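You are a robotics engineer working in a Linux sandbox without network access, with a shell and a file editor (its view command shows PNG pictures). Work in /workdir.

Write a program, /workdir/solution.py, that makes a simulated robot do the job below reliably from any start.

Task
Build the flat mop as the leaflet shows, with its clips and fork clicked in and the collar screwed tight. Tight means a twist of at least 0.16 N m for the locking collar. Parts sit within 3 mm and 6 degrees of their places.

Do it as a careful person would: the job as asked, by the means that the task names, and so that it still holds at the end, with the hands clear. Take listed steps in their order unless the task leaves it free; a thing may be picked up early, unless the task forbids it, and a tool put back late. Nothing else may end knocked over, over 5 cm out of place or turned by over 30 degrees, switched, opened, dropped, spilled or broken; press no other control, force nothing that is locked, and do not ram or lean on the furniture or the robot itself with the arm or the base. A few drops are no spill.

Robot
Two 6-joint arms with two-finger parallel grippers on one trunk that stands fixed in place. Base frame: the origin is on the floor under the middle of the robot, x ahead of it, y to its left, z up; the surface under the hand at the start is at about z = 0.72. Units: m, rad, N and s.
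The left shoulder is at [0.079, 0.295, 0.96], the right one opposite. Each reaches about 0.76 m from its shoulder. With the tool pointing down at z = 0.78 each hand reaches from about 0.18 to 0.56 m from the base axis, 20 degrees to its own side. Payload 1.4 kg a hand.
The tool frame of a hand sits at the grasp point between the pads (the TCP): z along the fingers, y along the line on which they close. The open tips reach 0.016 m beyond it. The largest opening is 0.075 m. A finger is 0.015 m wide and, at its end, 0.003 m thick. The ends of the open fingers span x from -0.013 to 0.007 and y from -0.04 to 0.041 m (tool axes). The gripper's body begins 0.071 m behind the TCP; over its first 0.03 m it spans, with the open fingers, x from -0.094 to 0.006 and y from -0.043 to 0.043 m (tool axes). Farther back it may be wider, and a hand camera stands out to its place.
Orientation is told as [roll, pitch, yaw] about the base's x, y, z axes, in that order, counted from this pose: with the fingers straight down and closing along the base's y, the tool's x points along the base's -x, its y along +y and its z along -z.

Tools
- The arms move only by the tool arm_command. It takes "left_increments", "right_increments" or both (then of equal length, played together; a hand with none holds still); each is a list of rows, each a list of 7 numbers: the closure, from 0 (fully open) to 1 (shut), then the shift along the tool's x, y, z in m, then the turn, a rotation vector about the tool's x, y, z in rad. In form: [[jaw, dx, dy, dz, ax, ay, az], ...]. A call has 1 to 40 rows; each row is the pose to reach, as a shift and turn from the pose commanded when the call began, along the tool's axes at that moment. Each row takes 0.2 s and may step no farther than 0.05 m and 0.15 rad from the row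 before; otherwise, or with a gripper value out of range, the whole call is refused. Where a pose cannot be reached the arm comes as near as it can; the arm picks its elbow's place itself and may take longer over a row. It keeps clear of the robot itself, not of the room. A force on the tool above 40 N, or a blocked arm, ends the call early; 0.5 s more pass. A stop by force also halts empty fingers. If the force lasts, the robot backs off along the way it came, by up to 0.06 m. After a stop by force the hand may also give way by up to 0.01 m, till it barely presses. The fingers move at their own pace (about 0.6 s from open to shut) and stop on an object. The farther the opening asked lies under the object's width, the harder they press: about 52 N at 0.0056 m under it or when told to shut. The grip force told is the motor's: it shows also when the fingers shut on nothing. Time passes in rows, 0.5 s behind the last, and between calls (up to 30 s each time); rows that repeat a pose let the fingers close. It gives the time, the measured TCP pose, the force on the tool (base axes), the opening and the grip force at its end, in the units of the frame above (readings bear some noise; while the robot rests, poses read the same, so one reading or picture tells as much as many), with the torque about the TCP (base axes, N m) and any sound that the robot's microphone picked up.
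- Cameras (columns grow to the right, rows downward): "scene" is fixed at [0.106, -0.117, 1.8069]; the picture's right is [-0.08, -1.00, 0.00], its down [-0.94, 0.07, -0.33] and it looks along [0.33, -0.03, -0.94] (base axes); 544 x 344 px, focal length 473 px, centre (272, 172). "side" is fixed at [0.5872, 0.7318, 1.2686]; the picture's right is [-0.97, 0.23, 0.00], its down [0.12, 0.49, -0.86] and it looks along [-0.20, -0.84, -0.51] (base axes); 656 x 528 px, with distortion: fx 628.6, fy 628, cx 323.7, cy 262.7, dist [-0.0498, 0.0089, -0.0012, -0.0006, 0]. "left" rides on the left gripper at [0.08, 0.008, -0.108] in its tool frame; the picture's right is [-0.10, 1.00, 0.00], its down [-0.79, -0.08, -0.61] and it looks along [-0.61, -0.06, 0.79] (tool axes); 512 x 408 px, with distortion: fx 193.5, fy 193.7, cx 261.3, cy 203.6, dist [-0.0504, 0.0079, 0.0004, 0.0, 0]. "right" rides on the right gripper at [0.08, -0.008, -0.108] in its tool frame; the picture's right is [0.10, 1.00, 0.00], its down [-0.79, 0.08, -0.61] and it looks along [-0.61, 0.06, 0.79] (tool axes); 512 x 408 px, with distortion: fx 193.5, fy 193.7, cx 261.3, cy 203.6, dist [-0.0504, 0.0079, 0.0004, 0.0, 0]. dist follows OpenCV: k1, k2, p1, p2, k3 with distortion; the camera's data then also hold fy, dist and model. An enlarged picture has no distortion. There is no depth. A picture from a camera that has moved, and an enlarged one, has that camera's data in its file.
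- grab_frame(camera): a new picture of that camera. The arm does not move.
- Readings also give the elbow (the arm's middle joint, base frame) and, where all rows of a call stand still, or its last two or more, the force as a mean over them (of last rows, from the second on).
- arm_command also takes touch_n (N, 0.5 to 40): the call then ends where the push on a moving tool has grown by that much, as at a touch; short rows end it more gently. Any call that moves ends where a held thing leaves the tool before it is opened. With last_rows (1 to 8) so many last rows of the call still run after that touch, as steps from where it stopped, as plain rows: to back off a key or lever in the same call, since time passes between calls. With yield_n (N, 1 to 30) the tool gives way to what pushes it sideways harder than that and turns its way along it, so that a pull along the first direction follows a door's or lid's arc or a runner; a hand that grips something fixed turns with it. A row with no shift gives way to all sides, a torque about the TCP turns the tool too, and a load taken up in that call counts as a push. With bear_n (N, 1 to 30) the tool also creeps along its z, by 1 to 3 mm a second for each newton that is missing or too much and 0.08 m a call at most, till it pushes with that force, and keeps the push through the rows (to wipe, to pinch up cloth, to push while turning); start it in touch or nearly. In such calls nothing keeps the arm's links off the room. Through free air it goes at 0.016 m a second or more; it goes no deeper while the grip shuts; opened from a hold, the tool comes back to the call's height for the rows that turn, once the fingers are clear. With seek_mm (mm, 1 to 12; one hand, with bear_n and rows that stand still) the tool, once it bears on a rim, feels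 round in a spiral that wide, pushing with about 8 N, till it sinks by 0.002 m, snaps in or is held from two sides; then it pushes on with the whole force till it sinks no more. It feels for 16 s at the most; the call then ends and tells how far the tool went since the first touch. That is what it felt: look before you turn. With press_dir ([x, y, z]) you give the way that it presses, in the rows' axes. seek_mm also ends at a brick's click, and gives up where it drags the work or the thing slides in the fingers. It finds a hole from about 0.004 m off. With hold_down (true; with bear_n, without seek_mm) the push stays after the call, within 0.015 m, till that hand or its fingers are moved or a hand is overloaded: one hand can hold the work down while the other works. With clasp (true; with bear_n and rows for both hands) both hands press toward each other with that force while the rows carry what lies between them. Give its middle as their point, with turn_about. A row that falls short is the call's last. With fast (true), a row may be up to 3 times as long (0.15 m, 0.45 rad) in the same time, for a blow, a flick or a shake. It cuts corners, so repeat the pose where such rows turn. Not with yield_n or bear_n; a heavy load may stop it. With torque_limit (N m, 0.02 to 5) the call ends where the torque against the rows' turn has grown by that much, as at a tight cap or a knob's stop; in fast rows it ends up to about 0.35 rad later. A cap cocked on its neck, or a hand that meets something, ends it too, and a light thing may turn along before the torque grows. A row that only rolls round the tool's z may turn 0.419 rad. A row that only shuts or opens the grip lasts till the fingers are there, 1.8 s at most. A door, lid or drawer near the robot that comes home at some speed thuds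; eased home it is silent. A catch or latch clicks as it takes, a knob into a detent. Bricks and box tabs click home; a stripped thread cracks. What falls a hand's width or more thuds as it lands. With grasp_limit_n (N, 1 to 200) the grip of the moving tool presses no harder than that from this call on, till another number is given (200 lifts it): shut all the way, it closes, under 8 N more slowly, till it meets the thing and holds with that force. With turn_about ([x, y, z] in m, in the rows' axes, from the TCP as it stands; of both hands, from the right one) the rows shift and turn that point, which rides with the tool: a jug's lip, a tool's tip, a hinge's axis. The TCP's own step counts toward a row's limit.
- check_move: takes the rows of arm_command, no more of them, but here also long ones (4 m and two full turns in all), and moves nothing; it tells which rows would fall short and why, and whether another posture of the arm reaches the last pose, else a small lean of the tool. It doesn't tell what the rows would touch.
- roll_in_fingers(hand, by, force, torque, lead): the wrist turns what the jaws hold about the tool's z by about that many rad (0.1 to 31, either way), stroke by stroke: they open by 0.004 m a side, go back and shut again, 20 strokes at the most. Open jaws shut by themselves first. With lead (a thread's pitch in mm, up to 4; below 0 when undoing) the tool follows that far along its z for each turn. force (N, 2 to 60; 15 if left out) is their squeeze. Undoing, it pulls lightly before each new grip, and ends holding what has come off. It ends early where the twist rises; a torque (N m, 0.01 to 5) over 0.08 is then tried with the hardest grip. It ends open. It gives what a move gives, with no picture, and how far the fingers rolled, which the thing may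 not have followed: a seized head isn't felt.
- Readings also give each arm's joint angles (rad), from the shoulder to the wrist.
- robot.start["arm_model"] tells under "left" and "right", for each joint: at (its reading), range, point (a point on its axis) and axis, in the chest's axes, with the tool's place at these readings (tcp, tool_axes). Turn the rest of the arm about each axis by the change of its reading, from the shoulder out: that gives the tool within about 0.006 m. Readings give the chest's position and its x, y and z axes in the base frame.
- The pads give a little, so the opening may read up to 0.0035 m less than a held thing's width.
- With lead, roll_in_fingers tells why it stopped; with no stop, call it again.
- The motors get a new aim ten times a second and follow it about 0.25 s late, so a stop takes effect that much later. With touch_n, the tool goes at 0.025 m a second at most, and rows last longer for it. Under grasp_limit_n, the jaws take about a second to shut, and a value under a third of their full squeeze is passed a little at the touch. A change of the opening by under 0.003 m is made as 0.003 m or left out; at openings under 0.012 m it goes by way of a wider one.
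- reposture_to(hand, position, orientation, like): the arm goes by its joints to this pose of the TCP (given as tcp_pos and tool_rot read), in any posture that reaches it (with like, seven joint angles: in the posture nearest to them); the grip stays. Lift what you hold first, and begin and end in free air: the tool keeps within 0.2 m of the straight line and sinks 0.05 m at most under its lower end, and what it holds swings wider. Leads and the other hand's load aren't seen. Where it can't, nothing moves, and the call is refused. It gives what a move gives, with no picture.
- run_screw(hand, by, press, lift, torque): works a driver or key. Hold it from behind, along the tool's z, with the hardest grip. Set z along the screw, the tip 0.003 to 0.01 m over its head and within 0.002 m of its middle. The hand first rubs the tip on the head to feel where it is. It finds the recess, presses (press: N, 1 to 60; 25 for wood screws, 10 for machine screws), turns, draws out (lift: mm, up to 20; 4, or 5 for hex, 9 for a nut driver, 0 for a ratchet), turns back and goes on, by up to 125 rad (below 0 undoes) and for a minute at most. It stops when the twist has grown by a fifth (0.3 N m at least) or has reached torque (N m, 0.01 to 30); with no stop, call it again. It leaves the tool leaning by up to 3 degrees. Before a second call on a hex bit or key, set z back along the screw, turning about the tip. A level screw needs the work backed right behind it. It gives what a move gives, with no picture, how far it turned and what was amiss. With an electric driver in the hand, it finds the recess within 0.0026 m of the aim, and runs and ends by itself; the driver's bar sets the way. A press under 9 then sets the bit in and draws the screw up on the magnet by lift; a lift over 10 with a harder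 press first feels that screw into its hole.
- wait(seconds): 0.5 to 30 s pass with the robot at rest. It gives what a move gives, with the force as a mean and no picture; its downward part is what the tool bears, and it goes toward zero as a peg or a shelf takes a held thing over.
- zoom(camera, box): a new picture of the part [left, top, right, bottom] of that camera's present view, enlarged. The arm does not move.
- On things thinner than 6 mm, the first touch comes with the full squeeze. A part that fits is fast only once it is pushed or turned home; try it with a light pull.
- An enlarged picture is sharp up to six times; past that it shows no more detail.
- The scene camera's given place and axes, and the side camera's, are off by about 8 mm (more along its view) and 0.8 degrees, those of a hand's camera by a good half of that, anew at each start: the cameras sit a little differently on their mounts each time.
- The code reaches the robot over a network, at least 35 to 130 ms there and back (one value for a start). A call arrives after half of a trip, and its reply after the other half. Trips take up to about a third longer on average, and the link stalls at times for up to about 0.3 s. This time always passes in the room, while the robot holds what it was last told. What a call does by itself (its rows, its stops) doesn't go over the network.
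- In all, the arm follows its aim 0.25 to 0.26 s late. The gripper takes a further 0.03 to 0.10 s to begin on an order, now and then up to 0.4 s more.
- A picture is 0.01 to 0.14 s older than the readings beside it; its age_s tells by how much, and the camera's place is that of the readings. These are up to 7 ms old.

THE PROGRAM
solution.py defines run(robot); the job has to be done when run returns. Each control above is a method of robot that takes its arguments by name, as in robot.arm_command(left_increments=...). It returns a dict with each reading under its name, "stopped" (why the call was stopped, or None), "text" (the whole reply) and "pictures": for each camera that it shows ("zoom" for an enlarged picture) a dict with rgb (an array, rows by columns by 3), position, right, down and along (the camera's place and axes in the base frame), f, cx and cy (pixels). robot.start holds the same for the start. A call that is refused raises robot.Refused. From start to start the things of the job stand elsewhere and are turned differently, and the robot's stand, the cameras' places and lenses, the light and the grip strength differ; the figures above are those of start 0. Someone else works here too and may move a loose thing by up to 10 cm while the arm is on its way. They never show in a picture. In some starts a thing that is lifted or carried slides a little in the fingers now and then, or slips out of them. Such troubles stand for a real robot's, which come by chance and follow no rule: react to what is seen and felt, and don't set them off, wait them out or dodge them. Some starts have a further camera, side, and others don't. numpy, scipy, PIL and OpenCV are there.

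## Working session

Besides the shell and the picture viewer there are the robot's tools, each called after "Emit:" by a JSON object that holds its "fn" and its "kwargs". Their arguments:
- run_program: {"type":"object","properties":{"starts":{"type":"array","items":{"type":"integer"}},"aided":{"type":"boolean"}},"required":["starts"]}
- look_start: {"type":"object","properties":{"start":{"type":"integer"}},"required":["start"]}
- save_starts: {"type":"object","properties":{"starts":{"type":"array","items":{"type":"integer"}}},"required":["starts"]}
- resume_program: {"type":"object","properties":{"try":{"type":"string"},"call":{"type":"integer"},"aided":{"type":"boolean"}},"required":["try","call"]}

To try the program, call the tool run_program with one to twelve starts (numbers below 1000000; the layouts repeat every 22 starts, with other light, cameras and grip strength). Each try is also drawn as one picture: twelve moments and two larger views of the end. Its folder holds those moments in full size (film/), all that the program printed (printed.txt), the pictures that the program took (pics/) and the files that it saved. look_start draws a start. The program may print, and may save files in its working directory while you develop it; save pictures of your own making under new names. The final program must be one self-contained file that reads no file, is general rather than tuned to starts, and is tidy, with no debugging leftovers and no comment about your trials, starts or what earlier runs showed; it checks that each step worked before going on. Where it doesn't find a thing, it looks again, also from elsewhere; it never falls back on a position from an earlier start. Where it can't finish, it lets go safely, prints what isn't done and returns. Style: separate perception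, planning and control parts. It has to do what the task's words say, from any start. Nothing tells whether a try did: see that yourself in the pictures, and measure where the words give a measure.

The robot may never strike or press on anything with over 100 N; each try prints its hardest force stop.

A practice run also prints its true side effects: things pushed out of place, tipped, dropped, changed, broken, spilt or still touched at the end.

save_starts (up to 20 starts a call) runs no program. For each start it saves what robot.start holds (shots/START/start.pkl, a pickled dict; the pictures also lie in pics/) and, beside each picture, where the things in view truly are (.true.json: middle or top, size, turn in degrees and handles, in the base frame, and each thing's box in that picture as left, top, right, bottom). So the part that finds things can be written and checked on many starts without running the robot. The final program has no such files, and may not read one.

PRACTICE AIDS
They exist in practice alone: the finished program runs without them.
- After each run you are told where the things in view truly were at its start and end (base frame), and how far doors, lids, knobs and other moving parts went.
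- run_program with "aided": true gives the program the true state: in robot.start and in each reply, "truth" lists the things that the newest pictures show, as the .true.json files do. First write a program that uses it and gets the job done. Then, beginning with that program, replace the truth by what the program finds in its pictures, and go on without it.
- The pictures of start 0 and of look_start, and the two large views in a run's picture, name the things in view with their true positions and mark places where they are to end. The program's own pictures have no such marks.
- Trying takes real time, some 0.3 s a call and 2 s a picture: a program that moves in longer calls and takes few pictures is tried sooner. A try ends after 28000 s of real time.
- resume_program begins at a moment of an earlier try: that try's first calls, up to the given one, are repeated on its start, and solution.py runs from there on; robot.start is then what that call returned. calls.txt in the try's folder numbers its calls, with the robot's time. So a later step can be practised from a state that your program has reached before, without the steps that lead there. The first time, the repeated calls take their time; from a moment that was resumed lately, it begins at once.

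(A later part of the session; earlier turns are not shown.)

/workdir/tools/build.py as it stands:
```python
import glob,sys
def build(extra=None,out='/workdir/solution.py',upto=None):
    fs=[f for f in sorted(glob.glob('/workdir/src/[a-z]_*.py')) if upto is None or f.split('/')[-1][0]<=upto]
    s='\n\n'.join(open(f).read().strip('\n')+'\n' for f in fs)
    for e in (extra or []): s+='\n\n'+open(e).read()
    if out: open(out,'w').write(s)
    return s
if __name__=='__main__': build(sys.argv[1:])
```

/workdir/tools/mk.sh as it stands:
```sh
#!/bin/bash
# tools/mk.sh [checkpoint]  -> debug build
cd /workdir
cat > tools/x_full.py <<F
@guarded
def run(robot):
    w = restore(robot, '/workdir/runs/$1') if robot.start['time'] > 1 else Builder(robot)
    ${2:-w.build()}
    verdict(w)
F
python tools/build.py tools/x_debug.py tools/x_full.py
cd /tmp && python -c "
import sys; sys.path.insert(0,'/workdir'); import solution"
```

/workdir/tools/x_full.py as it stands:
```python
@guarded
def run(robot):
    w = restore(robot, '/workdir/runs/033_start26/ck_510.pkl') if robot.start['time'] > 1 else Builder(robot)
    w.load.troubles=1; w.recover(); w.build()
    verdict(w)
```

```bash
cd /workdir; cat src/j_fitter.py src/k_screw.py
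```

```text
# =============================================================================
# Control: fitting the parts
# =============================================================================

SNAPPING = CLIP, FORK
HOPS = [mm((0, 0), (1.4, 0), (-1.4, 0)), mm((0, 0), (2.8, 0), (-2.8, 0), (0, 1.3), (0, -1.3)),
        mm((1.4, 1.3), (-1.4, -1.3), (1.4, -1.3), (-1.4, 1.3))]
PIN_HOPS = [[hop] for hop in mm((0, 0), (1.7, 0), (-1.7, 0), (0, 1.2), (0, -1.2), (3.2, 0), (-3.2, 0), (0, 0))]
PIN_LEANS = np.array([0 * Z, Z, -Z, -Y, Y]) * 2.3 * DEG
STRIDE = 4 * MM
COLLAR_HOPS = [mm((0, 0))] * 3


@dataclass
class Fitting:
    """A part that has been let go in its seat, and whether it has been found to be home."""
    step: Step
    visit: Visit
    secured: bool = False


class Fitter(Worker):
    """Puts parts into their seats."""

    def __init__(self, robot):
        super().__init__(robot)
        self.last = None

    def lacking(self, step, seat):
        """How far the held part still has to go to a seat's pose, by the arm's readings."""
        return (seat - self.arms[self.load.hand].tool @ self.load.pose)[:3, 3] @ seat[:3, :3] @ step.way

    def advance(self, step, seat, depth, pace=0.003):
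        """Moves the held part along its way till it should have entered that deep; gives how deep it has."""
        arm, way = self.arms[self.load.hand], seat[:3, :3] @ step.way
        arm.slide(shift((self.lacking(step, seat) - step.depth + depth) * way) @ arm.tool, pace)
        return step.depth - self.lacking(step, seat)

    def line_up(self, step, visit, tolerance=0.55 * MM):
        """Brings the held part by sight to just before its seat; gives the seat's pose and the approach."""
        arm, before, seat = self.arms[visit.hand], shift(-(step.depth + HOVER) * step.way), visit.pose
        tip = step.way * (step.kind.hull.corners @ step.way).max()
        way = seat[:3, :3] @ step.way
        target = shift(-6 * MM * way) @ seat @ before @ inv(self.load.pose)
        self.go(arm.hand, shift(-0.008 * way) @ target)
        approach, planned = Approach(arm, target, way), self.load.gripped
        for attempt in range(5):
            approach.settle(target, 0.45 * MM if attempt else np.inf, apply(self.load.pose, tip))
            close_up = self.check_load(also=[apply(seat @ before, tip) + 0.012 * way])
            plate = sight_plate(self.cameras, self.world, arm.hand, 0 if attempt else 0.01, [close_up], self.load)
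            part = arm.tool @ self.load.pose
            seat = step.kind.twin_near(plate @ visit.station.seat, part)
            target = seat @ before @ inv(self.load.pose)
            miss = apply(inv(seat @ before) @ part, tip) - tip
            aside, lean = np.linalg.norm(np.cross(miss, step.way)), np.linalg.norm(gap(part, seat)[3:])
            note("line", attempt, miss * 1000, gap(part, seat)[3:] / DEG)
            home = step.kind.twin_near(self.world.plate @ visit.station.seat, part) @ inv(self.load.pose)
            if self.load.gripped is not planned and not self.space(arm.hand).admits(home, self.load.width):
                raise Trouble(f"the {step.kind.name} has slid too far in the fingers")
            if aside < tolerance * (1 + attempt / 4) and lean < 1.5 * DEG and abs(miss @ step.way) < 2 * MM:
                break
        return seat, approach

    def line_up_collar(self, step, visit):
        """Brings the collar over the tube, whose top it would hide from there and is so seen from beside it."""
        arm, before = self.arms[visit.hand], shift((step.depth + HOVER) * Z)
        top = apply(self.world.plate @ TUBE_SEAT, TUBE_LENGTH * Z)
        look = beside(self.space(arm.hand), visit.pose @ before @ inv(self.load.pose), self.load, top)
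        self.go(arm.hand, shift(0.01 * Z) @ look)
        approach = Approach(arm, look, -Z)
        approach.settle(look)
        view = self.check_load(also=[top - 0.04 * Z, *around(top, 0.015)])
        plate = self.world.plate
        with suppress(Trouble):
            plate = sight_plate(self.cameras, self.world, arm.hand, 0.01, (), self.load)
        view.camera = self.cameras.pose(arm.hand)
        tube = sight_tube(view, plate @ TUBE_SEAT, Thing(COLLAR, arm.tool @ self.load.pose).solids)
        seat = COLLAR.twin_near(tube @ inv(TUBE_SEAT) @ COLLAR_SEAT, visit.pose)
        target = seat @ before @ inv(self.load.pose)
        arm.slide(shift(0.008 * Z) @ target)
        approach.settle(target, 0.5 * MM)
        return seat, approach

    def probe(self, step, seat, depth=12 * MM):
        """Tries the held part in the opening that it stands before; gives the seat's pose if it goes in that deep."""
        arm, entered = self.arms[self.load.hand], self.advance(step, seat, depth)
        note("IN", step.kind.name, "entered", entered * 1000, "of", depth * 1000, arm.push)
        if entered < depth - 5 * MM:
            arm.exert(4 * seat[:3, :3] @ step.way, apply(arm.tool, PADS))
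            entered = step.depth - self.lacking(step, seat)
            note("  nudged", entered * 1000, arm.push)
        return seat if entered > depth - 6.5 * MM else None

    def centre_collar(self, seat, tolerance):
        """Moves the collar aside till the tube's knob, seen through it, is in its middle."""
        arm, height = self.arms[self.load.hand], apply(seat @ inv(COLLAR_SEAT) @ TUBE_SEAT, TUBE_LENGTH * Z)[2]
        for _ in range(4):
            view = self.check_load()
            lip = apply(arm.tool @ self.load.pose, COLLAR_LIP * Z)
            knob = sight_knob(view, np.r_[lip[:2], height])
            note("  knob", None if knob is None else (knob - lip) * 1000)
            if knob is None or np.linalg.norm((knob - lip)[:2]) < tolerance:
                return
            arm.slide(shift((knob - lip) * (1, 1, 0)) @ arm.tool)

    def probe_collar(self, step, seat):
        """Lowers the collar over the knob and then over the tube's shoulder, on which its lip may land."""
        for depth in mm(14, 28):
            if self.probe(step, seat, depth) is None:
                return None
            self.centre_collar(seat, 1.2 * MM)
        for _ in range(4):
            self.advance(step, seat, 37 * MM)
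            self.centre_collar(seat, 0.6 * MM)
            if self.probe(step, seat, 53 * MM) is not None:
                return seat
            self.arms[self.load.hand].relax()
        return None

    def feed(self, arm, plate, home, way):
        """Moves the tool along a way to a pose, both in the plate's frame; gives the plate's pose and what is left to go.

        The push grows while the tool lags. The light plate gives way to a little more, so each stride is checked by sight.
        """
        force, start, lefts = 0.0, plate, [np.inf, np.inf, (home - inv(plate) @ arm.tool)[:3, 3] @ way]
        while 0 < lefts[-1] < lefts[-3] - STRIDE / 2 and force < 3 and np.linalg.norm(gap(start, plate)[:3]) < 0.012:
            ahead, before = plate[:3, :3] @ way, arm.tool
            arm.exert(force * ahead, apply(before, PADS), plate @ shift((STRIDE - lefts[-1]) * way) @ home)
            self.world.calibration.loosen_plate(3 * MM)
            with suppress(Trouble):
                plate = sight_plate(self.cameras, self.world, arm.hand, 0.012, (), self.load)
            lefts.append((home - inv(plate) @ arm.tool)[:3, 3] @ way)
            note("FEED", force, "left", lefts[-1] * 1000, "slid", gap(start, plate)[:3] @ ahead * 1000, arm.push @ plate[:3, :3], gap(home, inv(plate) @ arm.tool)[[1, 2, 4, 5]] * (1000, 1000, 1 / DEG, 1 / DEG))
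            force = max(force + 1 - gap(before, arm.tool)[:3] @ ahead / STRIDE, 0)
        return plate, lefts[-1]

    def probe_pin(self, step, seat):
        """Feeds the pin through the holes, leaning it another way if it misses the far one; gives the seat if it is in."""
        arm = self.arms[self.load.hand]
        on_plate = min(step.seats, key=lambda T: np.linalg.norm(gap(self.world.plate @ T, seat)))
        plate, home = seat @ inv(on_plate), shift(self.lacking(step, seat) * step.way) @ inv(seat) @ arm.tool
        for lean in PIN_LEANS:
            leaning = on_plate @ turn(lean)
            plate, left = self.feed(arm, plate, leaning @ home, leaning[:3, :3] @ step.way)
            if not 4 * MM < left < 15 * MM:
                return plate @ on_plate if left <= 4 * MM else None
            note("lean after", lean / DEG)
            arm.relax()
            arm.slide(plate @ on_plate @ shift(-(left + 7 * MM) * step.way) @ home, 0.003)
        return None

    def enter(self, step, visit):
        """Feels for the opening: a part that lands on the rim is lifted and tried a little aside. Gives the seat."""
        arm = self.arms[visit.hand]
        probe = {PIN: self.probe_pin, COLLAR: self.probe_collar}.get(step.kind, self.probe)
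        for hops in {PIN: PIN_HOPS, COLLAR: COLLAR_HOPS}.get(step.kind, HOPS):
            seat, approach = (self.line_up_collar if step.kind is COLLAR else self.line_up)(step, visit)
            start = arm.tool
            across = start[:3, 1] * np.copysign(1, start[:3, 1] @ seat[:3, 1])
            sideways = np.c_[unit(np.cross(across, approach.way)), across]
            for hop in hops:
                if hop.any():
                    note("hop", hop * 1000)
                    approach.settle(shift(sideways @ hop) @ start, 0.5 * MM)
                with arm.way_back():
                    entered = probe(step, seat)
                if entered is not None:
                    return entered
                arm.relax()
                arm.slide(shift(-0.004 * approach.way) @ start, 0.004)
            self.world.calibration.loosen_plate(2 * MM)
        raise Trouble(f"the {step.kind.name} does not go in")

    def lower_socket(self, step, seat):
        """Lowers the socket to the fork's floor, past the low walls on which it may land."""
        arm = self.arms[self.load.hand]
        start, lacks = arm.tool, []
        for aside in mm(0, 2.5, -2.5, 4.5, -4.5, 0):
            if lacks:
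                arm.slide(shift(aside * seat[:3, 1]) @ start, 0.003)
            self.advance(step, seat, step.depth + 2 * MM)
            arm.exert(-5 * Z, apply(arm.tool, PADS))
            lacks.append(self.lacking(step, seat))
            note("LACK", aside * 1000, lacks[-1] * 1000, arm.push)
            arm.relax()
            if lacks[-1] < max(2.3 * MM, lacks[0] - 3.5 * MM):
                break

    def bear(self, arm, point, forces):
        """Presses down harder and harder till there is a click."""
        for force in forces:
            if self.link.latched or not arm.exert(-force * Z, apply(arm.tool, point)):
                break
            note("PRESS", force, apply(arm.tool, point) * 1000, arm.push, self.link.latched)
        arm.relax()

    def press(self, step, seat, short=0.0):
        """Pushes on a part that lies that far short of its seat, with the fingertips or by a pinch; gives the hand."""
        visit = plan_press(self.world, step, seat)
        arm, on_plate = self.arms[visit.hand], inv(self.world.plate) @ visit.tool
        way = visit.pose[:3, :3] @ step.way
        self.park(other_hand(arm.hand))
        arm.open_to(visit.grasp.width)
        self.go(arm.hand, shift(0.025 * Z - (short + 0.015) * way) @ visit.tool)
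        approach = Approach(arm, visit.tool, way)
        approach.settle(shift(0.012 * Z - (short + 0.013) * way) @ visit.tool)
        plate = sight_plate(self.cameras, self.world, arm.hand, 0.01)
        approach.settle(shift(-(short + 0.012) * way) @ plate @ on_plate, 1 * MM)
        with arm.way_back(visit.grasp.width):
            if step.kind is PIN:
                self.feed(arm, plate, shift(2 * MM * way @ plate[:3, :3]) @ on_plate, way @ plate[:3, :3])
                arm.relax()
            else:
                arm.slide(shift(4 * MM * way) @ plate @ on_plate, 0.003)
                arm.open_to(0 if step.kind is SOCKET else visit.grasp.width)
                self.bear(arm, FINGER_REACH * Z, (8, 16, 22, 28, 34))
                arm.open_to(visit.grasp.width)
        arm.slide(shift(-0.025 * way) @ arm.tool, 0.008)
        return arm.hand

    def push_in(self, step, seat):
        """Takes the held part from the opening to the end of its way."""
        arm, way = self.arms[self.load.hand], seat[:3, :3] @ step.way
        if step.kind is SOCKET:
            return self.lower_socket(step, seat)
        if step.kind is not PIN and self.lacking(step, seat) > 2 * MM:
            self.advance(step, seat, *((step.depth - 0.02, 0.005) if step.kind is COLLAR else (step.depth + 2 * MM,)))
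        note("LACK", self.lacking(step, seat) * 1000, arm.push)
        if step.kind in SNAPPING:
            return self.bear(arm, PADS, (9, 14, 18, 22))
        arm.exert((2 if step.kind is PIN else 5) * way, apply(arm.tool, PADS))
        note("LACK", self.lacking(step, seat) * 1000, arm.push, self.link.latched)
        arm.relax()

    def insert(self, step, visit):
        """Takes the held part to its seat, pushes it in and lets it go."""
        arm = self.arms[visit.hand]
        if step.kind in SNAPPING:
            self.link.latched = False
        seat = self.enter(step, visit)
        try:
            self.push_in(step, seat)
        except Trouble as trouble:
            print(f"While the {step.kind.name} went in, {trouble}.")
            arm.relax()
        self.world.built.append((step.kind, visit.station.seat))
        self.last = Fitting(step, visit)
        self.let_go()

    def inspect(self, step, seat, hand=None, looks=3):
        """A fitted part's pose in its seat's frame, as a hand sees it from where it is or from elsewhere; or None."""
        world = self.world
        middle = apply(world.plate @ seat, step.kind.middle)
        across = (world.plate @ seat)[:3, :3] @ step.way * (step.kind is PIN)
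        for _ in range(looks):
            if not hand or abs(unit(middle - self.cameras.pose(hand)[:3, 3]) @ across) > ACROSS:
                hand = self.look_at(middle, (0.16, 0.2, 0.25, 0.3, 0.36, 0.45), across=across)
            world.calibration.loosen_plate(3 * MM)
            plate = sight_plate(self.cameras, world, hand, 0.02)
            corners = apply(plate @ seat, step.kind.hull.corners)
            view = self.cameras.look(hand, np.vstack([around(corner, 0.012) for corner in corners]))
            others = [Thing(kind, plate @ at) for kind, at in [(PLATE, np.eye(4))] + world.built if at is not seat]
            blockers = [solid for thing in others + world.loose + [world.stand] for solid in thing.solids]
            fit = sight_seated(view, step, plate @ seat, blockers)
            _seated(view, step, plate @ seat, fit, blockers)
            if fit.score > 0.35:
                return inv(plate @ seat) @ fit.pose
            hand = None
        return None

    def square_pin(self, visit):
        """Pinches the pin's head once more, which turns it flat."""
        arm, tool = self.arms[visit.hand], visit.station.seat @ visit.grasp.tool
        self.park(other_hand(arm.hand))
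        arm.open_to(visit.grasp.width + FINGER_GAP)
        hover = self.world.plate @ tool @ shift(-0.03 * Z)
        self.go(arm.hand, hover)
        approach = Approach(arm, hover, hover[:3, 2])
        approach.settle(hover)
        tool = sight_plate(self.cameras, self.world, arm.hand, 0.01) @ tool
        approach.settle(tool @ shift(-0.012 * Z), 0.6 * MM)
        with arm.way_back(visit.grasp.width + FINGER_GAP):
            arm.slide(tool, 0.004)
            arm.open_to(0)
            arm.open_to(visit.grasp.width + FINGER_GAP * 0.8)
        arm.slide(arm.tool @ shift(-STAND_OFF * Z), 0.008)

    def finish(self, fitting, off):
        """Gives a part that lies so in its seat what it still needs; gives the hand that did it, or None."""
        step, visit = fitting.step, fitting.visit
        short = -off[:3, 3] @ step.way
        if step.kind in SNAPPING and not self.link.latched:
            return self.press(step, visit.station.seat, max(short, 0))
        if step.kind is PIN and (short > 1.8 * MM or abs(wrap(rotvec(off[:3, :3])[0], np.pi / 2)) > 4 * DEG):
            if short > 1.8 * MM:
                self.press(step, visit.station.seat, short)
            self.square_pin(visit)
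            return visit.hand
        return None

    def secure(self, hand=None):
        """Sees to it that the part fitted last is home. One that can't be got there counts as loose again."""
        world, fitting = self.world, self.last
        step, seat = fitting.step, fitting.visit.station.seat
        for attempt in range(4):
            clicked = step.kind in SNAPPING and self.link.latched
            off = self.inspect(step, seat, hand, 1 if clicked else 3)
            helper = off is not None and attempt < 3 and self.finish(fitting, off)
            if not helper:
                break
            hand = helper
        no_socket = step.kind is PIN and self.inspect(STEP_OF[SOCKET], SOCKET_SEAT, hand) is None
        fitting.secured = not no_socket and (clicked or off is not None and -off[:3, 3] @ step.way < step.slack)
        if fitting.secured:
            return self.refasten() if step.kind in (SOCKET, PIN, TUBE) else None
        self.unfit(step, off)
        if no_socket:
            self.unfit(STEP_OF[SOCKET], None)
        if off is None:
            raise Trouble(f"the {step.kind.name} is not in its seat")
        if no_socket:
            self.pick(plan_pick(world, None, world.loose[-1]), world.loose[-1])
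            raise Trouble("the socket has fallen out of the fork")

    def unfit(self, step, off):
        """Counts the part fitted last as loose again; off is its pose in its seat's frame, if that is known."""
        self.last, T = None, self.world.plate @ self.world.built.pop()[1]
        if off is not None:
            out = -(step.depth + off[:3, 3] @ step.way + 0.01) * T[:3, :3] @ step.way
            self.world.loose.append(Thing(step.kind, T @ off, out=out))

    def refasten(self):
        """If the fork has been heard to come loose, presses it back in through the socket."""
        for _ in range(2):
            if not self.link.latched:
                self.press(STEP_OF[SOCKET], SOCKET_SEAT)
# =============================================================================
# Control: screwing the collar tight
# =============================================================================

SCREW_PRESS, MOST_TURNS = 5.0, 6
USUAL_FRICTION, TWIST_RISING, TWIST_AIM = 0.1, 0.09, 0.225


class Screwing:
    """Strokes of one hand round the tube. The first is made in the air, to learn what the aims must lead by.

    The torque read during the free strokes is the joints' friction; what comes on top of it is the collar's twist.
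    """

    def __init__(self, worker):
        self.worker, self.world = worker, worker.world
        self.collar = COLLAR_SEAT @ shift(5 * MM * Z)
        hand, self.orbit = plan_orbit(self.world, self.world.plate @ self.collar)
        self.arm, self.leads, self.friction = worker.arms[hand], [], []
        self.approach = None

    def sight(self):
        """The tool's poses along the stroke, after a look at the plate."""
        self.world.calibration.loosen_plate(2 * MM)
        return sight_plate(self.worker.cameras, self.world, self.arm.hand, 0.01) @ self.collar @ self.orbit

    def rehearse(self):
        arm, tools = self.arm, self.world.plate @ self.collar @ self.orbit
        self.worker.park(other_hand(arm.hand))
        arm.open_to(COLLAR_WIDTH + FINGER_GAP + 8 * MM)
        self.worker.go(arm.hand, tools[0] @ shift(-0.04 * Z))
        tools = self.sight()
        arm.slide(tools[0], 0.006)
        self.approach = Approach(arm, tools[0], tools[1, :3, 3] - tools[0, :3, 3])
        self.approach.settle(tools[0], 1 * MM)
        self.leads = [self.approach.leads[-1]]
        for tool in tools[1:]:
            aim = arm.posture(tool) + np.mean(self.leads[-2:], axis=0)
            arm.play([forward(arm.hand, aim)] * 3)
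            self.leads.append(aim - arm.posture())
        sight_plate(self.worker.cameras, self.world, arm.hand, 0.01)
        self.turn_back(tools)

    def turn_back(self, tools):
        self.arm.follow([self.arm.posture(tool) for tool in (*tools[::-4], tools[0])])

    def stroke(self):
        """Grips the collar, turns it as far as the hand can and lets it go; tells whether it has got tight."""
        arm, link, tools = self.arm, self.worker.link, self.sight()
        self.approach.settle(tools[0], 0.8 * MM)
        centre, marks = apply(tools[0], PADS), np.arange(len(tools))
        aims = np.array([q + lead + give(arm.hand, q, centre, -SCREW_PRESS * Z)
                         for q, lead in zip(map(arm.posture, tools), self.leads)])
        friction = np.mean(self.friction or [np.full(len(marks), USUAL_FRICTION)], axis=0)
        friction = np.convolve(np.pad(friction, 2, "edge"), np.ones(5) / 5, "valid")
        torques, twists, at = [], [0.0], 0.0
        try:
            arm.open_to(0)
            if abs(arm.width + 1.5 * MM - COLLAR_WIDTH) > 3 * MM:
                raise Trouble("the fingers missed the collar")
            self.refasten()
            arm.follow([aims[0]], 0.3)
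            latched = link.latched
            while at < marks[-1] - 0.01 and np.mean(twists[-3:]) < TWIST_AIM and link.latched >= latched:
                at = min(at + (1 / 3 if max(twists[-2:]) > TWIST_RISING or at < 0.9 else 1), marks[-1])
                arm.play([forward(arm.hand, [np.interp(at, marks, column) for column in aims.T])] * 4)
                arm.lead = self.leads[round(at)]
                lever = np.cross(arm.tool[:3, 3] - centre, arm.read("wrist_force"))
                torques.append((at, arm.read("torque")[2] + lever[2]))
                twists.append(torques[-1][1] - np.interp(at, marks, friction))
                _turned(self, at, torques[-1][1], twists[-1], centre)
            tight = np.mean(twists[-3:]) >= TWIST_AIM or link.latched < latched and max(twists[-3:]) > 2 * TWIST_RISING
            self.refasten()
        finally:
            arm.relax()
            arm.open_to(COLLAR_WIDTH + FINGER_GAP)
        if not self.friction or max(np.convolve(twists, np.ones(3) / 3)) < TWIST_RISING:
            self.friction.append(np.interp(marks, *np.transpose(torques)))
        self.turn_back(tools[:int(at) + 1])
        return tight

    def refasten(self):
        """If the fork has been heard to come loose, presses it back in through the gripped collar."""
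        if not self.worker.link.latched:
            self.arm.relax()
            self.worker.bear(self.arm, PADS, (8, 14, 18, 22))

    def run(self):
        """Turns the collar till it is tight."""
        self.rehearse()
        try:
            for _ in range(int(MOST_TURNS * 60 / (len(self.orbit) - 1)) + 1):
                if self.stroke():
                    return
            raise Trouble("the collar does not get tight")
        finally:
            self.arm.slide(self.arm.tool @ shift(-0.045 * Z), 0.006)
```

```bash
cd /workdir; cat src/h_control.py tools/x_debug.py; cat tools/tr.sh tools/pl.sh tools/lg.sh
```

```text
# =============================================================================
# Control: the arms
# =============================================================================

ROW_SHIFT, ROW_TURN, MOST_ROWS, MOST_CALLS = 0.04, 0.11, 40, 20


def eased(count):
    """Shares of a way for that many rows, the first and last ones shorter."""
    steps = np.minimum(np.minimum(np.arange(count), np.arange(count)[::-1]) + 1.0, 2)
    return np.cumsum(steps) / steps.sum()


def joint_rows(hand, start, goal, pace=1.0):
    shares = np.linspace(0, 1, 41)
    T = forward(hand, start + np.outer(shares, goal - start))
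    turns = Rotation.from_matrix(T[1:, :3, :3] @ T[:-1, :3, :3].transpose(0, 2, 1)).magnitude()
    effort = np.maximum(np.linalg.norm(np.diff(T[:, :3, 3], axis=0), axis=1) / ROW_SHIFT, turns / ROW_TURN) / pace
    effort = np.r_[0, np.cumsum(effort + 1e-9)]
    shares = np.interp(eased(int(effort[-1]) + 2) * effort[-1], effort, shares)
    return list(forward(hand, start + np.outer(shares, goal - start)))


class Arm:
    """One soft arm. It is told true poses, which its calibration turns into those of its readings.

    Its aim is the pose last commanded. Its lead is how far the joints' aims had to be ahead of them, against
    weight and friction, at the last stop in free air.
    """

    def __init__(self, link, hand, calibration):
        self.link, self.hand, self.calibration = link, hand, calibration
        self.closure, self.aim, self.lead = 1 - self.width / WIDEST, self.reading, np.zeros(6)

    def read(self, name):
        return np.array(self.link.readings[f"{self.hand}_{name}"], float)

    @property
    def reading(self):
        return pose(Rotation.from_euler("xyz", self.read("tool_rot")).as_matrix() @ TOOL_DOWN, self.read("tcp_pos"))

    @property
    def tool(self):
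        return self.calibration.tool(self.hand, self.reading)

    @property
    def joints(self):
        return inverse(self.hand, self.tool)[0]

    @property
    def width(self):
        return float(self.read("gripper_width"))

    @property
    def push(self):
        """The force that the tool exerts."""
        return -self.read("wrist_force")

    def posture(self, tool=None):
        """The joint readings, now or when the tool has this pose."""
        return (inverse(self.hand, self.reading) if tool is None else self.calibration.posture(self.hand, tool))[0]

    def play(self, aims, may_stop=False):
        """Runs through the aims in as many calls as they need; tells whether nothing stopped the arm."""
        for _ in range(MOST_CALLS):
            steps = inv(self.aim) @ np.array(aims[:MOST_ROWS])
            turns = Rotation.from_matrix(steps[:, :3, :3]).as_rotvec()
            count = np.argmax(np.r_[np.linalg.norm(turns, axis=1), np.inf] > 2)
            rows = np.c_[np.full(len(steps), np.clip(self.closure, 0, 1)), steps[:, :3, 3], turns][:count]
            reply = self.link.call("arm_command", **{f"{self.hand}_increments": rows.tolist()})
            self.aim, aims = aims[count - 1], aims[count:]
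            if reply["stopped"] or "out of reach" in reply["text"]:
                self.aim = self.reading
                aims = aims and joint_rows(self.hand, self.posture(), inverse(self.hand, aims[0])[0]) + aims[1:]
            if reply["stopped"] and not may_stop:
                raise Trouble(f"the {self.hand} arm {reply['stopped']}")
            if reply["stopped"] or not aims:
                return not reply["stopped"]
        raise Trouble(f"the {self.hand} arm does not get there")

    def follow(self, postures, pace=1.0, may_stop=False):
        postures = [inverse(self.hand, self.aim)[0], *postures]
        aims = [T for a, b in zip(postures, postures[1:]) for T in joint_rows(self.hand, a, b, pace)]
        return self.play(aims + aims[-1:] * 2, may_stop)

    def travel(self, route):
        self.follow([np.clip(self.posture(T), JOINT_LOW + 0.02, JOINT_HIGH - 0.02) for T in forward(self.hand, route[1:])])

    def slide(self, tool, step=0.012):
        """Goes straight to a pose, keeping the lead that the joints' aims have now."""
        start, q = self.tool, self.posture()
        lead, way = inverse(self.hand, self.aim)[0] - q, gap(start, tool)
        count = int(max(np.linalg.norm(way[:3]) / step, np.linalg.norm(way[3:]) / (0.6 * ROW_TURN),
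                        np.abs(self.posture(tool) - q).max() / (8 * step))) + 1
        aims = [forward(self.hand, self.posture(nudge(start, way * (k + 1) / count)) + lead) for k in range(count)]
        self.play(aims + aims[-1:] * 2)

    def exert(self, force, point, tool=None):
        """Leans on what the hand touches, here or at a pose, with about this force at a point; tells whether it could."""
        q = self.posture(tool)
        return self.follow([q + self.lead + give(self.hand, q, point, force)], 0.3, may_stop=True)

    def relax(self):
        self.follow([self.posture() + self.lead], 0.4)

    def open_to(self, width):
        self.closure = 1 - min(width, WIDEST) / WIDEST
        self.play([self.aim])

    @contextmanager
    def way_back(self, width=None):
        """If the work within fails, the hand goes back to where it is now, first opening to the width if one is given."""
        start = self.tool
        try:
            yield
        except Trouble:
            self.relax()
            if width:
                self.open_to(width)
            self.slide(start, 0.006)
            raise


class Approach:
    """Stops of an arm near one pose, each with a run-up in which every joint moves as it will along the way.

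    So play and friction act alike at each stop, and what the aim must lead by is learnt from the earlier ones.
    """

    def __init__(self, arm, tool, way):
        back = arm.posture(shift(-0.012 * unit(way)) @ tool) - arm.posture(tool)
        self.arm, self.way, self.leads = arm, unit(way), []
        self.run_up = np.where(back < -0.002, -1, 1) * np.clip(np.abs(back), 0.018, 0.07)

    def settle(self, tool, tolerance=np.inf, point=PADS):
        """Comes to the pose, again and again till a point of the tool is that near its line."""
        arm, goal = self.arm, self.arm.posture(tool)
        for attempt in range(6):
            aim = goal + (np.mean(self.leads[-4:], axis=0) if self.leads else 0)
            arm.follow([aim + self.run_up, aim + self.run_up, aim], 0.5)
            self.leads.append(aim - arm.posture())
            miss = apply(arm.tool, point) - apply(tool, point)
            note("   settle", miss * 1000)
            if np.hypot(np.linalg.norm(np.cross(miss, self.way)), miss @ self.way / 4) < tolerance * (1 + attempt / 4):
                break
            if attempt > 1 and np.linalg.norm(miss) > 6 * MM:
                raise Trouble(f"something holds up the {arm.hand} hand")
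        arm.lead = np.mean(self.leads[-2:], axis=0)
        note("   lead", arm.lead * 1000, "run", np.sign(self.run_up), "q", goal, (arm.aim - arm.reading)[:3, 3] * 1000)


class Link:
    """The connection to the robot, with its newest readings and whether the last catch heard took or gave way."""

    def __init__(self, robot):
        self.robot, self.readings, self.latched = robot, robot.start, False

    def call(self, name, **arguments):
        try:
            reply = getattr(self.robot, name)(**arguments)
        except self.robot.Refused as refusal:
            raise Trouble(f"{name} was refused: {refusal}") from refusal
        for sound in re.findall("snap|click|pop", " ".join(re.findall("heard: (.*)", reply["text"]))):
            self.latched = sound != "pop"
        if "left_tcp_pos" in reply:
            self.readings = reply
        return reply
import pickle, time, os, sys, traceback, json
np.set_printoptions(precision=2, suppress=True, linewidth=200)
_LOG = open('log.txt', 'w'); _N = [0]; _W = [None]; _TRUTH = {}; _FITS = []
def note(*a):
    print('[%d %.0fs]' % (_N[0], time.process_time()), *[('%.3f' % x if isinstance(x, float) else x) for x in a], file=_LOG, flush=True)
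_call = Link.call
def _logged(self, name, **kw):
    _N[0] += 1
    r = _call(self, name, **kw)
    for t in r.get('truth', []):
        if 'size' in t: _TRUTH.setdefault(t['name'], []).append((_N[0], t))
    if name != 'zoom':
        h = 'left' if 'left_increments' in kw else 'right'
        opts = {k: v for k, v in kw.items() if 'increments' not in k}
        txt = r['text']; lines = [l for l in txt.split('\n') if 'out of reach' in l or not l.startswith(('left', 'right', 'time', 'chest', 'head', 'stops so'))]
        rows = kw.get(h + '_increments', [])
        if opts or r['stopped'] or len(rows) == 1 or lines:
            note('  cmd', h, len(rows), {k: (np.round(v, 2) if isinstance(v, list) else v) for k, v in opts.items()}, 'F', np.array(r[h + '_wrist_force']), 'T', np.array(r[h + '_torque']), 'w %.1f' % (r[h + '_gripper_width'] * 1000), '|', ' / '.join(lines)[:400])
    return r
Link.call = _logged
KN={'mop plate':PLATE,'cloth clip':CLIP,'swivel fork':FORK,'handle socket':SOCKET,'pivot pin':PIN,'handle tube':TUBE,'locking collar':COLLAR,'handle stand':STAND}
def _truth(kind, middle):
    name = [n for n, k in KN.items() if k is kind]
    ts = _TRUTH.get(name[0], []) if name else []
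    if not ts: return ''
    ts = [t for n, t in ts if n >= ts[-1][0] - (8 if kind is CLIP else 0)]
    t = min(ts[::-1], key=lambda t: np.linalg.norm(t['centre'] - middle))
    return 'err %s true %s yaw %s tilt %s' % (((middle - t['centre']) * 1000).round(1), t['centre'], t['yaw'], t['tilt'])
def _save(view, shape, T, txt, blockers=()):
    im = ((np.clip(view.image, 0, 255) / 255) ** 0.65 * 255).astype(np.uint8)
    e = visible_edges(shape, T, view, blockers)
    for p, w in zip(e.uv, e.weight): cv2.circle(im, (int(round(p[0])), int(round(p[1]))), 1, (0, 255, 0) if w == 1 else (255, 0, 255), -1)
    cv2.putText(im, txt, (4, 22), 0, 0.7, (255, 255, 0), 2)
    cv2.imwrite('fit_%03d_%s.jpg' % (_N[0], txt.split()[0]), im[..., ::-1])
def _plain(x):
    if isinstance(x, View): return dict(_view=cv2.imencode('.png', x.rgb)[1], camera=x.camera, f=x.f, centre=x.centre, chroma=x.table_chroma, blockers=_plain(x.blockers))
    if isinstance(x, Solid): return dict(_solid=x.corners.astype(np.float32), planes=x.planes.astype(np.float32))
    if isinstance(x, (list, tuple)): return [_plain(y) for y in x]
    return x
_vinit = View.__init__
def _vkeep(self, rgb, *a, **k): _vinit(self, rgb, *a, **k); self.rgb = rgb
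View.__init__ = _vkeep
def _record(tag, **k):
    os.makedirs('rec', exist_ok=True); pickle.dump({n: _plain(v) for n, v in k.items()}, open('rec/%03d_%s.pkl' % (_N[0], tag), 'wb'))
_fit = fit_edges
def fit_edges(shape, T, views, *a, **k):
    f = _fit(shape, T, views, *a, **k); _FITS.append((f, shape, views)); del _FITS[:-40]; return f
def _wrap(name, last=False):
    inner = globals()[name]
    def outer(*a, **k):
        del _FITS[:]
        res = None
        try:
            res = inner(*a, **k); return res
        finally:
            if _FITS:
                f, shape, views = _FITS[-1] if last else max(_FITS, key=lambda x: x[0].score)
                if name == 'sight_load':
                    _record('load', view=a[0], tool=a[1], kind=a[2].kind.name, pose=a[2].pose, gripped=a[2].gripped, width=a[2].width, blockers=a[3], result=res and res.pose, truth=_truth(a[2].kind, apply(a[1] @ a[2].pose, a[2].kind.middle)))
                    if res is not None: f = min((x[0] for x in _FITS), key=lambda f: np.abs(inv(a[1]) @ f.pose @ shift(-PADS) @ a[2].gripped - res.pose).max())
                if name == 'sight_thing':
                    _record('thing', view=views[0], kind=a[3].kind.name, pose=a[3].pose, result=f.pose, blockers=a[1].blockers(a[3]), truth=_truth(a[3].kind, apply(f.pose, a[3].kind.middle)))
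                    if res is not None: f = min((x[0] for x in _FITS), key=lambda f: np.abs(f.pose - res[0]).max())
                txt = '%s %.2f %.2f n%d' % (name.split('_')[1], f.support, f.colour, f.count)
                _save(views[-1], shape, f.pose, txt)
                extra = ''
                if name == 'sight_thing': extra = a[3].kind.name + ' ' + _truth(a[3].kind, apply(f.pose, a[3].kind.middle)) + ' yaw %.1f' % np.degrees(heading(f.pose[:3, 0]))
                if name == 'sight_tube': extra = gap(a[1], f.pose)[3:] / DEG; _record('tube', view=a[0], foot=a[1], blockers=a[2])
                if name == 'fit_plate': extra = _truth(PLATE, apply(f.pose, PLATE.middle)) + ' yaw %.1f' % np.degrees(heading(f.pose[:3, 0]))
                if name == 'sight_load': extra = gap(a[1] @ shift(PADS), f.pose); extra = str(np.r_[extra[:3] @ a[1][:3, :3] * 1000, extra[3:] @ a[1][:3, :3] / DEG]) + ' ' + _truth(a[2].kind, apply(f.pose @ shift(-PADS) @ a[2].gripped, a[2].kind.middle))
                note(' ', txt, extra)
    globals()[name] = outer
_wrap('sight_thing'); _wrap('sight_tube'); _wrap('fit_plate'); _wrap('sight_load'); _wrap('find_plate'); _wrap('fit_fingertips')
_first = Transfer.first_visit
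def _first_logged(self, *a, **k):
    v = _first(self, *a, **k)
    note('plan', ','.join(u.hand[0] + '%d' % (np.degrees(np.arccos(-u.tool[2, 2].clip(-1, 1))) * np.sign(-u.tool[2, 0])) for u in self.chain), 'cost', float(self.total), 'at', v.tool[:3, 3], 'crooked' * (v.station.cost > 0), 'spare %.0f' % (1000 * self.spaces[0].calibration.posture(v.hand, v.tool)[1]))
    return v
Transfer.first_visit = _first_logged
_survey = Worker.survey
def _survey_logged(self, *a, **k):
    try: return _survey(self, *a, **k)
    finally:
        for t in self.world.loose + [self.world.stand, self.world.leaflet]:
            if t: note('  found', t.kind.name, t.score, t.middle, _truth(t.kind, t.middle))
        note('  wall', self.world.wall)
Worker.survey = _survey_logged
_KINDS = [PLATE, LEAFLET, STAND, CLIP, FORK, SOCKET, PIN, TUBE, COLLAR]
def checkpoint(w, tag):
    wd = w.world; th = lambda t: t and (_KINDS.index(t.kind), t.pose, t.score, t.out)
    seats = [s for st in STEPS for s in st.seats]
    d = dict(n=_N[0], state=wd.calibration.state, spread=wd.calibration.spread, built=[(_KINDS.index(k), [i for i, s in enumerate(seats) if s is T][0]) for k, T in wd.built],
             loose=[th(t) for t in wd.loose], stand=th(wd.stand), leaflet=th(wd.leaflet), bare=wd.bare, wall=wd.wall, mounts=w.cameras.mounts, chromas=w.cameras.chromas,
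             lenses={k: dict(v, rgb=np.zeros(v['rgb'].shape, bool)) for k, v in w.cameras.lenses.items()}, closure={h: a.closure for h, a in w.arms.items()}, aim={h: a.aim for h, a in w.arms.items()},
             load=w.load and (w.load.hand, _KINDS.index(w.load.kind), w.load.width, w.load.lay, w.load.pose, w.load.gripped), last=w.last and (STEPS.index(w.last.step), w.last.visit.hand, w.last.visit.grasp.tool, w.last.visit.grasp.width, w.link.latched, w.last.secured), latched=w.link.latched)
    import gzip; pickle.dump(d, gzip.open('ck_%03d.pkl' % _N[0], 'wb')); note('CHECKPOINT', tag)
def restore(robot, path):
    import gzip; d = pickle.load(gzip.open(path)); robot.start['pictures'] = d['lenses']; w = globals().get('Builder', Fitter)(robot); wd = w.world; _N[0] = d['n']
    th = lambda t: t and Thing(_KINDS[t[0]], *t[1:], *([0.06 * Z] * (len(t) == 3 and _KINDS[t[0]] is TUBE))); seats = [s for st in STEPS for s in st.seats]
    wd.calibration.state, wd.calibration.spread = d['state'], d['spread']; wd.built = [(_KINDS[k], seats[i]) for k, i in d['built']]
    wd.loose = [th(t) for t in d['loose']]; wd.stand, wd.leaflet, wd.bare, wd.wall = th(d['stand']), th(d['leaflet']), d['bare'], d['wall']
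    w.cameras.mounts, w.cameras.chromas = d['mounts'], d['chromas']
    for h, a in w.arms.items(): a.closure = d['closure'][h]; a.aim = d.get('aim', {}).get(h, a.aim)
    l = d['load']
    if l: w.load = Load(l[0], _KINDS[l[1]], l[2], *([np.eye(4)] * (len(l) == 5)), *l[3:])
    l = d.get('last')
    if l and wd.built: w.last = Fitting(STEPS[l[0]], Visit(l[1], Station(None, None, wd.built[-1][1]), None, Grasp(l[2], l[3])), l[5])
    w.link.latched = d.get('latched', True)
    w.awake = True
    return w
def guarded(f):
    def run(robot):
        try: f(robot)
        except Exception as e:
            note(traceback.format_exc()[-1500:]); _print('ended:', repr(e)[:150])
        note('END')
    return run

def _seated(view, step, T, fit, others):
    _save(view, step.kind.shape, fit.pose, 'seated %.2f' % fit.score, others); _record('seated', view=view, kind=step.kind.name, T=T, result=fit.pose, blockers=others)
    note("SEATED", step.kind.name, gap(np.eye(4), inv(T) @ fit.pose) * np.r_[[1000] * 3, [1 / DEG] * 3], fit.score, _truth(step.kind, apply(T, step.kind.middle)))
def _turned(s, at, torque, twist, centre):
    d = {KN.get(t['name']): t for t in s.arm.link.readings.get('truth', [])}
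    note('  t %.1f %.3f tw %.3f' % (at, torque, twist), 'F', s.arm.push, 'off', (apply(s.arm.tool, PADS) - centre) * 1000, ' '.join('%s %s' % (k.name[:2], d[k]['yaw']) for k in (COLLAR, SOCKET, FORK, PLATE) if k in d), d[COLLAR]['centre'][2] if COLLAR in d else '')
_print = print
def print(*a, **k):
    if 'file' in k: return _print(*a, **k)
    note('PRINT', *a)
_search = search
def search(kind, views, *a, **k):
    r = _search(kind, views, *a, **k); note('  search', kind.name, np.array([t.score for t in r])); return r
_tiles = Cameras.tiles
def _tiles_logged(self, name, *a):
    v = _tiles(self, name, *a); _record('tiles', views=v, name=name); return v
Cameras.tiles = _tiles_logged
def verdict(w):
    d = {}
    for cam, pts in (('scene', None),):
        r = w.link.robot.zoom(camera=cam, box=w.cameras.frame(cam, pts))
        for t in r.get('truth', []):
            if 'size' in t and t['name'] in KN: d.setdefault(KN[t['name']], []).append(t)
    if PLATE not in d: return
    P = d[PLATE][0]; R = rot(Z * P['yaw'] * DEG)
    note('VERDICT', ' | '.join('%s %s y%d t%d' % (k.name[:2], np.round((np.array(t['centre']) - P['centre']) @ R * 1000).astype(int), wrap((t['yaw'] - P['yaw']) * DEG, np.pi) / DEG * bool(k.period), t['tilt']) for k, ts in d.items() if k not in (PLATE, STAND) for t in ts), 'latched', w.link.latched)
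#!/bin/bash
# troubles per run
for d in /workdir/runs/$1_*; do echo "== $(basename $d) $(grep -c 'CHECKPOINT step' $d/log.txt) steps; $(tail -1 $d/log.txt)"; grep "TROUBLE\|Error" $d/log.txt | sed 's/ [0-9]*s\] TROUBLE/]/' | cut -c1-130 | awk '{k=$0; sub(/^\[[0-9]*\] /,"",k); if (k!=p) printf "%s%s", (NR>1?"\n":""), $0; else printf " +"; p=k} END {print ""}' | head -${2:-8}; done
#!/bin/bash
# grasp and hops per step
for d in /workdir/runs/$1_*; do awk -v d=$(basename $d) '/CHECKPOINT step/{s=$5} /\] plan /{p=$4} /CHECKPOINT holding/{printf "%s%s:%s", (n++?" ":d" "), s, p} / hop /{printf "h"} / nudged /{printf "n"} / pushed /{printf "P"} /TROUBLE/{printf "T"} END{print ""}' $d/log.txt | cut -c1-200; done
#!/bin/bash
# log lines of run $1 from call $2 to $3 (pattern to drop: $4)
awk -v a=$2 -v b=$3 '{n=$1; gsub(/\[/,"",n); if ($1 ~ /^\[/) c=n+0; if (c>=a && c<=b) print}' /workdir/runs/$1/log.txt | sed "s,head pan.*1.042.,,; s,. stops so far: [0-9]*. the hardest at [0-9]* N,," | grep -v "${4:-settle\|cmd .*| $\|CHECKPOINT\|PRINT}" | sed 's/ [0-9]*s\]/]/; s/  */ /g; s/\[ /[/g; s/ \]/]/g' | cut -c1-${5:-175}
```

```bash
cd /workdir; (tools/py tools/p1.py 0 1 2 3 4 5 6 7 8 9 > /tmp/p1a.txt 2>&1 &) ; tools/py tools/p1.py 10 11 12 13 14 15 16 17 18 19 > /tmp/p1b.txt 2>&1; sleep 20; cat /tmp/p1a.txt /tmp/p1b.txt | cut -c1-200; ls runs/033_start26/ck_* runs/033_start27/ck_* | tr '\n' ' '
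```

```text
0 13s cl:l0,l0 cl:r45,r45,r0,r0 cl:l-22,l-22 cl:l0,l0,r0,r0 fo:l-37,l52 so:r37,r37 pi:l26,l26 tu:r-22,r-22 co:r0,r0,r-48,r-48
1 13s cl:r11,r11 cl:l0,l0 cl:r29,r29 cl:r22,r22 fo:l-14,l-14,l-37,l52 so:r0,r0 pi:r0,r0,l11,l11 tu:r-22,r-22 co:r0,r0,r-48,r-48
2 12s cl:l0,l0 cl:r-11,r-11 cl:l-11,l-11 cl:l33,l33 fo:l52!17,l52,l-37,l52 so:r0,r0 pi:l0,l0,r0,r0 tu:r-22,r-22 co:r-3,r-3,r-48,r-48
3 13s cl:l0,l0 cl:l0,l0 cl:l-7,l-7 cl:l29,l29 fo:l45,l-45,r0,r0 so:r37,r37 pi:r11,r11 tu:r-22,r-22 co:r41,r41,r-48,r-48
4 16s cl:r-3,r-3 cl:l0,l0 cl:l52!19,l52,r0,r0 cl:r29,r29 fo:r0,r0,l45,l-44,l0,l0 so:r0,r0 pi:r0!20,r0 tu:r-22,r-22 co:r-7,r-7,r-48,r-48
5 15s cl:l0,l0 cl:l-11,l-11 cl:l33,l33 cl:l33,l33 fo:l0,l0,l-37,l52 so:r29,r29 pi:r26,r26,r7,r7 tu:r-22,r-22 co:r0,r0,r-48,r-48
6 8s cl:l-3,l-3 cl:l0,l0 cl:l29,l29 cl:r0,r0 fo:l0,l0,l52,l-37 so:r29,r29 pi:r26!21,r26 tu:r-22,r-22 co:r-7,r-7,r-48,r-48
7 12s cl:l0,l0 cl:l41,l41,l0,l0 cl:l-18,l-18 cl:l26,l26 fo:l-29,l60 so:r0,r0 pi:r0,r0,r11,r11 tu:r-22,r-22 co:r-7,r-7,r-48,r-48
8 14s cl:l0,l0 cl:r0,r0 cl:l-7,l-7 cl:r0,r0 fo:l48~11,l48,l-37,l52 so:r33,r33 pi:r33,r33,r0,r0 tu:r-22,r-22 co:r-3,r-3,r-48,r-48
9 15s cl:r0,r0 cl:r0,r0 cl:r22,r22 cl:r0,r0 fo:r48,r-41,r0,r0 so:r0,r0 pi:r11,r11 tu:r-22,r-22 co:r-15,r-15,r-48,r-48
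10 10s cl:l-22,l-22 cl:r-3,r-3 cl:r29,r29 cl:l52!11,l52,r0,r0 fo:l0,l0,r52,r-37 so:r0,r0 pi:r41~22,r41,r7,r7 tu:r-22,r-22 co:r-3,r-3,r-48,r-48
11 8s cl:r-15,r-15 cl:l22,l22 cl:r-11,r-11 cl:l52,l52,r-22,r-22 fo:l37,l37,r52,r-37 so:r0,r0 pi:r26,r26 tu:r-22,r-22 co:r0,r0,r-48,r-48
12 22s cl:l-22,l-22 cl:l0,l0 cl:l52!21,l52,r0,r0 cl:l0,l0 fo:l-37,l52,l-3,l-3 so:r22,r22 pi:r18,r18,l-15,l-15 tu:r-26,r-26 co:r-18,r-18,r-48,r-48
13 23s cl:l0,l0 cl:r-11,r-11 cl:r33,r33 cl:r0,r0 fo:l-3,l-3,l-37,l52 so:r15,r15 pi:r29,r29,r0,r0 tu:r-22,r-22 co:r0,r0,r-48,r-48
14 14s cl:r0,r0 cl:r-26,r-26 cl:l0,l0 cl:r52,r52,r0,r0 fo:l52,l-37 so:r15,r15 pi:r26,r26 tu:r-22,r-22 co:r-7,r-7,r-48,r-48
15 18s cl:r0,r0 cl:r-3,r-3 cl:r0,r0 cl:l26,l26,r0,r0 fo:l45,l-45,r0,r0 so:r0,r0 pi:r0,r0 tu:r-22,r-22 co:r48,r48,r-48,r-48
16 14s cl:l0,l0 cl:l-7,l-7 cl:l0,l0,r0,r0 cl:r33,r33 fo:r45,r-44,r3,r3 so:r0,r0 pi:l41,l41,r0,r0 tu:r-22,r-22 co:r41,r41,r-48,r-48
17 12s cl:l-7,l-7 cl:l0,l0 cl:l33,l33 cl:l0,l0 fo:r45,r-44,r0,r0 so:r15,r15 pi:l37,l37,l-3,l-3 tu:r-45!20,r-45 co:r22,r22,r-48!17,r-48
18 12s cl:l29,l29 cl:l-15,l-15 cl:l29,l29 cl:l33,l33 fo:l11,l11,l48,l-41 so:l15,l15 pi:l26,l26 tu:r-22,r-22 co:l41,l41,r0,r0,r-48,r-48
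19 14s cl:l0,l0 cl:l37!20,l37 cl:r-15,r-15 cl:l26,l26 fo:l52,l-37 so:r45,r45 pi:r15,r15,r0,r0 tu:r-22,r-22 co:r0,r0,r-48,r-48
runs/033_start26/ck_054.pkl runs/033_start26/ck_066.pkl runs/033_start26/ck_092.pkl runs/033_start26/ck_1025.pkl runs/033_start26/ck_1038.pkl runs/033_start26/ck_105.pkl runs/033_start26/ck_1184.pkl runs/033_start26/ck_1202.pkl runs/033_start26/ck_1335.pkl runs/033_start26/ck_1362.pkl runs/033_start26/ck_1374.pkl runs/033_start26/ck_148.pkl runs/033_start26/ck_1506.pkl runs/033_start26/ck_1524.pkl runs/033_start26/ck_161.pkl runs/033_start26/ck_1649.pkl runs/033_start26/ck_1676.pkl runs/033_start26/ck_1687.pkl runs/033_start26/ck_1826.pkl runs/033_start26/ck_1844.pkl runs/033_start26/ck_198.pkl runs/033_start26/ck_1988.pkl runs/033_start26/ck_230.pkl runs/033_start26/ck_263.pkl runs/033_start26/ck_319.pkl runs/033_start26/ck_336.pkl runs/033_start26/ck_348.pkl runs/033_start26/ck_365.pkl runs/033_start26/ck_376.pkl runs/033_start26/ck_510.pkl runs/033_start26/ck_529.pkl runs/033_start26/ck_659.pkl runs/033_start26/ck_686.pkl runs/033_start26/ck_698.pkl runs/033_start26/ck_844.pkl runs/033_start26/ck_863.pkl runs/033_start26/ck_998.pkl runs/033_start27/ck_053.pkl runs/033_start27/ck_065.pkl runs/033_start27/ck_082.pkl runs/033_start27/ck_115.pkl runs/033_start27/ck_131.pkl runs/033_start27/ck_147.pkl runs/033_start27/ck_213.pkl runs/033_start27/ck_229.pkl runs/033_start27/ck_255.pkl runs/033_start27/ck_294.pkl runs/033_start27/ck_337.pkl runs/033_start27/ck_351.pkl runs/033_start27/ck_381.pkl runs/033_start27/ck_394.pkl runs/033_start27/ck_508.pkl runs/033_start27/ck_524.pkl runs/033_start27/ck_601.pkl runs/033_start27/ck_615.pkl runs/033_start27/ck_635.pkl runs/033_start27/ck_672.pkl runs/033_start27/ck_721.pkl 
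```

```bash
cd /workdir; sed -n 505,512p runs/033_start26/calls.txt | cut -c1-100; tools/mk.sh 033_start26/ck_510.pkl 'w.load.troubles=1; w.recover(); w.build()'
```

```text
505 851.6 s arm_command
506 851.7 s zoom
507 853.8 s arm_command
508 853.8 s zoom
509 855.5 s arm_command
510 858.0 s arm_command
511 864.0 s arm_command
512 864.1 s zoom
```

Emit:
{"fn": "resume_program", "kwargs": {"try": "033_start26", "call": 510, "aided": true}}

```text
start 26: the program ran to its end; ended at 1817 s after 605 calls; force stops 0; side effects: none; picture: runs/042_start26/film.png
truly, at the start (base frame, m): mop plate middle [0.327, -0.039, 0.729], turned 84.0 degrees; handle socket middle [0.417, -0.226, 0.759], turned -175.0 degrees; pivot pin middle [0.534, -0.099, 0.728], turned -76.0 degrees; handle tube middle [0.57, -0.392, 0.834], turned -75.0 degrees; cloth clip middle [0.567, -0.214, 0.73], turned -41.0 degrees; cloth clip middle [0.364, 0.199, 0.73], turned 118.0 degrees; cloth clip middle [0.68, 0.001, 0.73], turned -25.0 degrees; cloth clip middle [0.599, -0.056, 0.73], turned 176.0 degrees; swivel fork middle [0.487, -0.194, 0.736], turned 62.0 degrees; locking collar middle [0.575, -0.298, 0.733], turned -55.0 degrees; handle stand middle [0.57, -0.392, 0.745], turned -75.0 degrees; brown card box lid flap middle [0.533, 0.275, 0.721], turned to 0.0 degrees (shut 90.0, open 0.0); brown card box right lid wing middle [0.432, 0.371, 0.721], turned to 0.0 degrees (shut 90.0, open 0.0); leaflet middle [0.735, -0.418, 0.853], turned -88.0 degrees
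truly, at the end (base frame, m): mop plate middle [0.318, -0.051, 0.729], turned 83.0 degrees; handle socket middle [0.318, -0.051, 0.783], turned -100.0 degrees; pivot pin middle [0.32, -0.038, 0.762], turned 82.0 degrees; handle tube middle [0.318, -0.051, 0.888], turned 111.0 degrees; cloth clip middle [0.283, -0.142, 0.739], turned 149.0 degrees; cloth clip middle [0.353, 0.04, 0.739], turned 40.0 degrees; cloth clip middle [0.329, -0.148, 0.739], turned 68.0 degrees; cloth clip middle [0.308, 0.046, 0.739], turned -130.0 degrees; swivel fork middle [0.318, -0.051, 0.751], turned 83.0 degrees; locking collar middle [0.318, -0.051, 0.817], turned 115.0 degrees; brown card box right lid wing middle [0.432, 0.371, 0.721], turned to 0.0 degrees (shut 90.0, open 0.0); brown card box right back ear middle [0.422, 0.478, 0.721], turned to 0.0 degrees (shut 90.0, open 0.0); brown card box right side middle [0.422, 0.587, 0.721], turned to 0.0 degrees (shut 90.0, open 0.0); brown card box lid middle [0.533, 0.374, 0.721], turned to 0.0 degrees (shut 90.0, open 0.0); brown card box lid flap middle [0.533, 0.275, 0.721], turned to 0.0 degrees (shut 90.0, open 0.0); handle stand middle [0.568, -0.392, 0.745], turned -75.0 degrees
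truly, parts that move: brown card box lid flap turns from 90 (shut) to 0 (open) degrees: 0 at the start, 0 to 0 on the way, 0 at the end; brown card box right lid wing turns from 90 (shut) to 0 (open) degrees: 0 at the start, 0 to 0 on the way, 0 at the end; brown card box right back ear turns from 90 (shut) to 0 (open) degrees: 0 at the start, 0 to 0 on the way, 0 at the end; brown card box lid turns from 90 (shut) to 0 (open) degrees: 0 at the start, 0 to 0 on the way, 0 at the end; brown card box right side turns from 90 (shut) to 0 (open) degrees: 0 at the start, 0 to 0 on the way, 0 at the end; brown card box back wall turns from 90 (shut) to 0 (open) degrees: -0 at the start, -0 to -0 on the way, -0 at the end; brown card box left lid wing turns from 90 (shut) to 0 (open) degrees: 0 at the start, 0 to 0 on the way, 0 at the end
```

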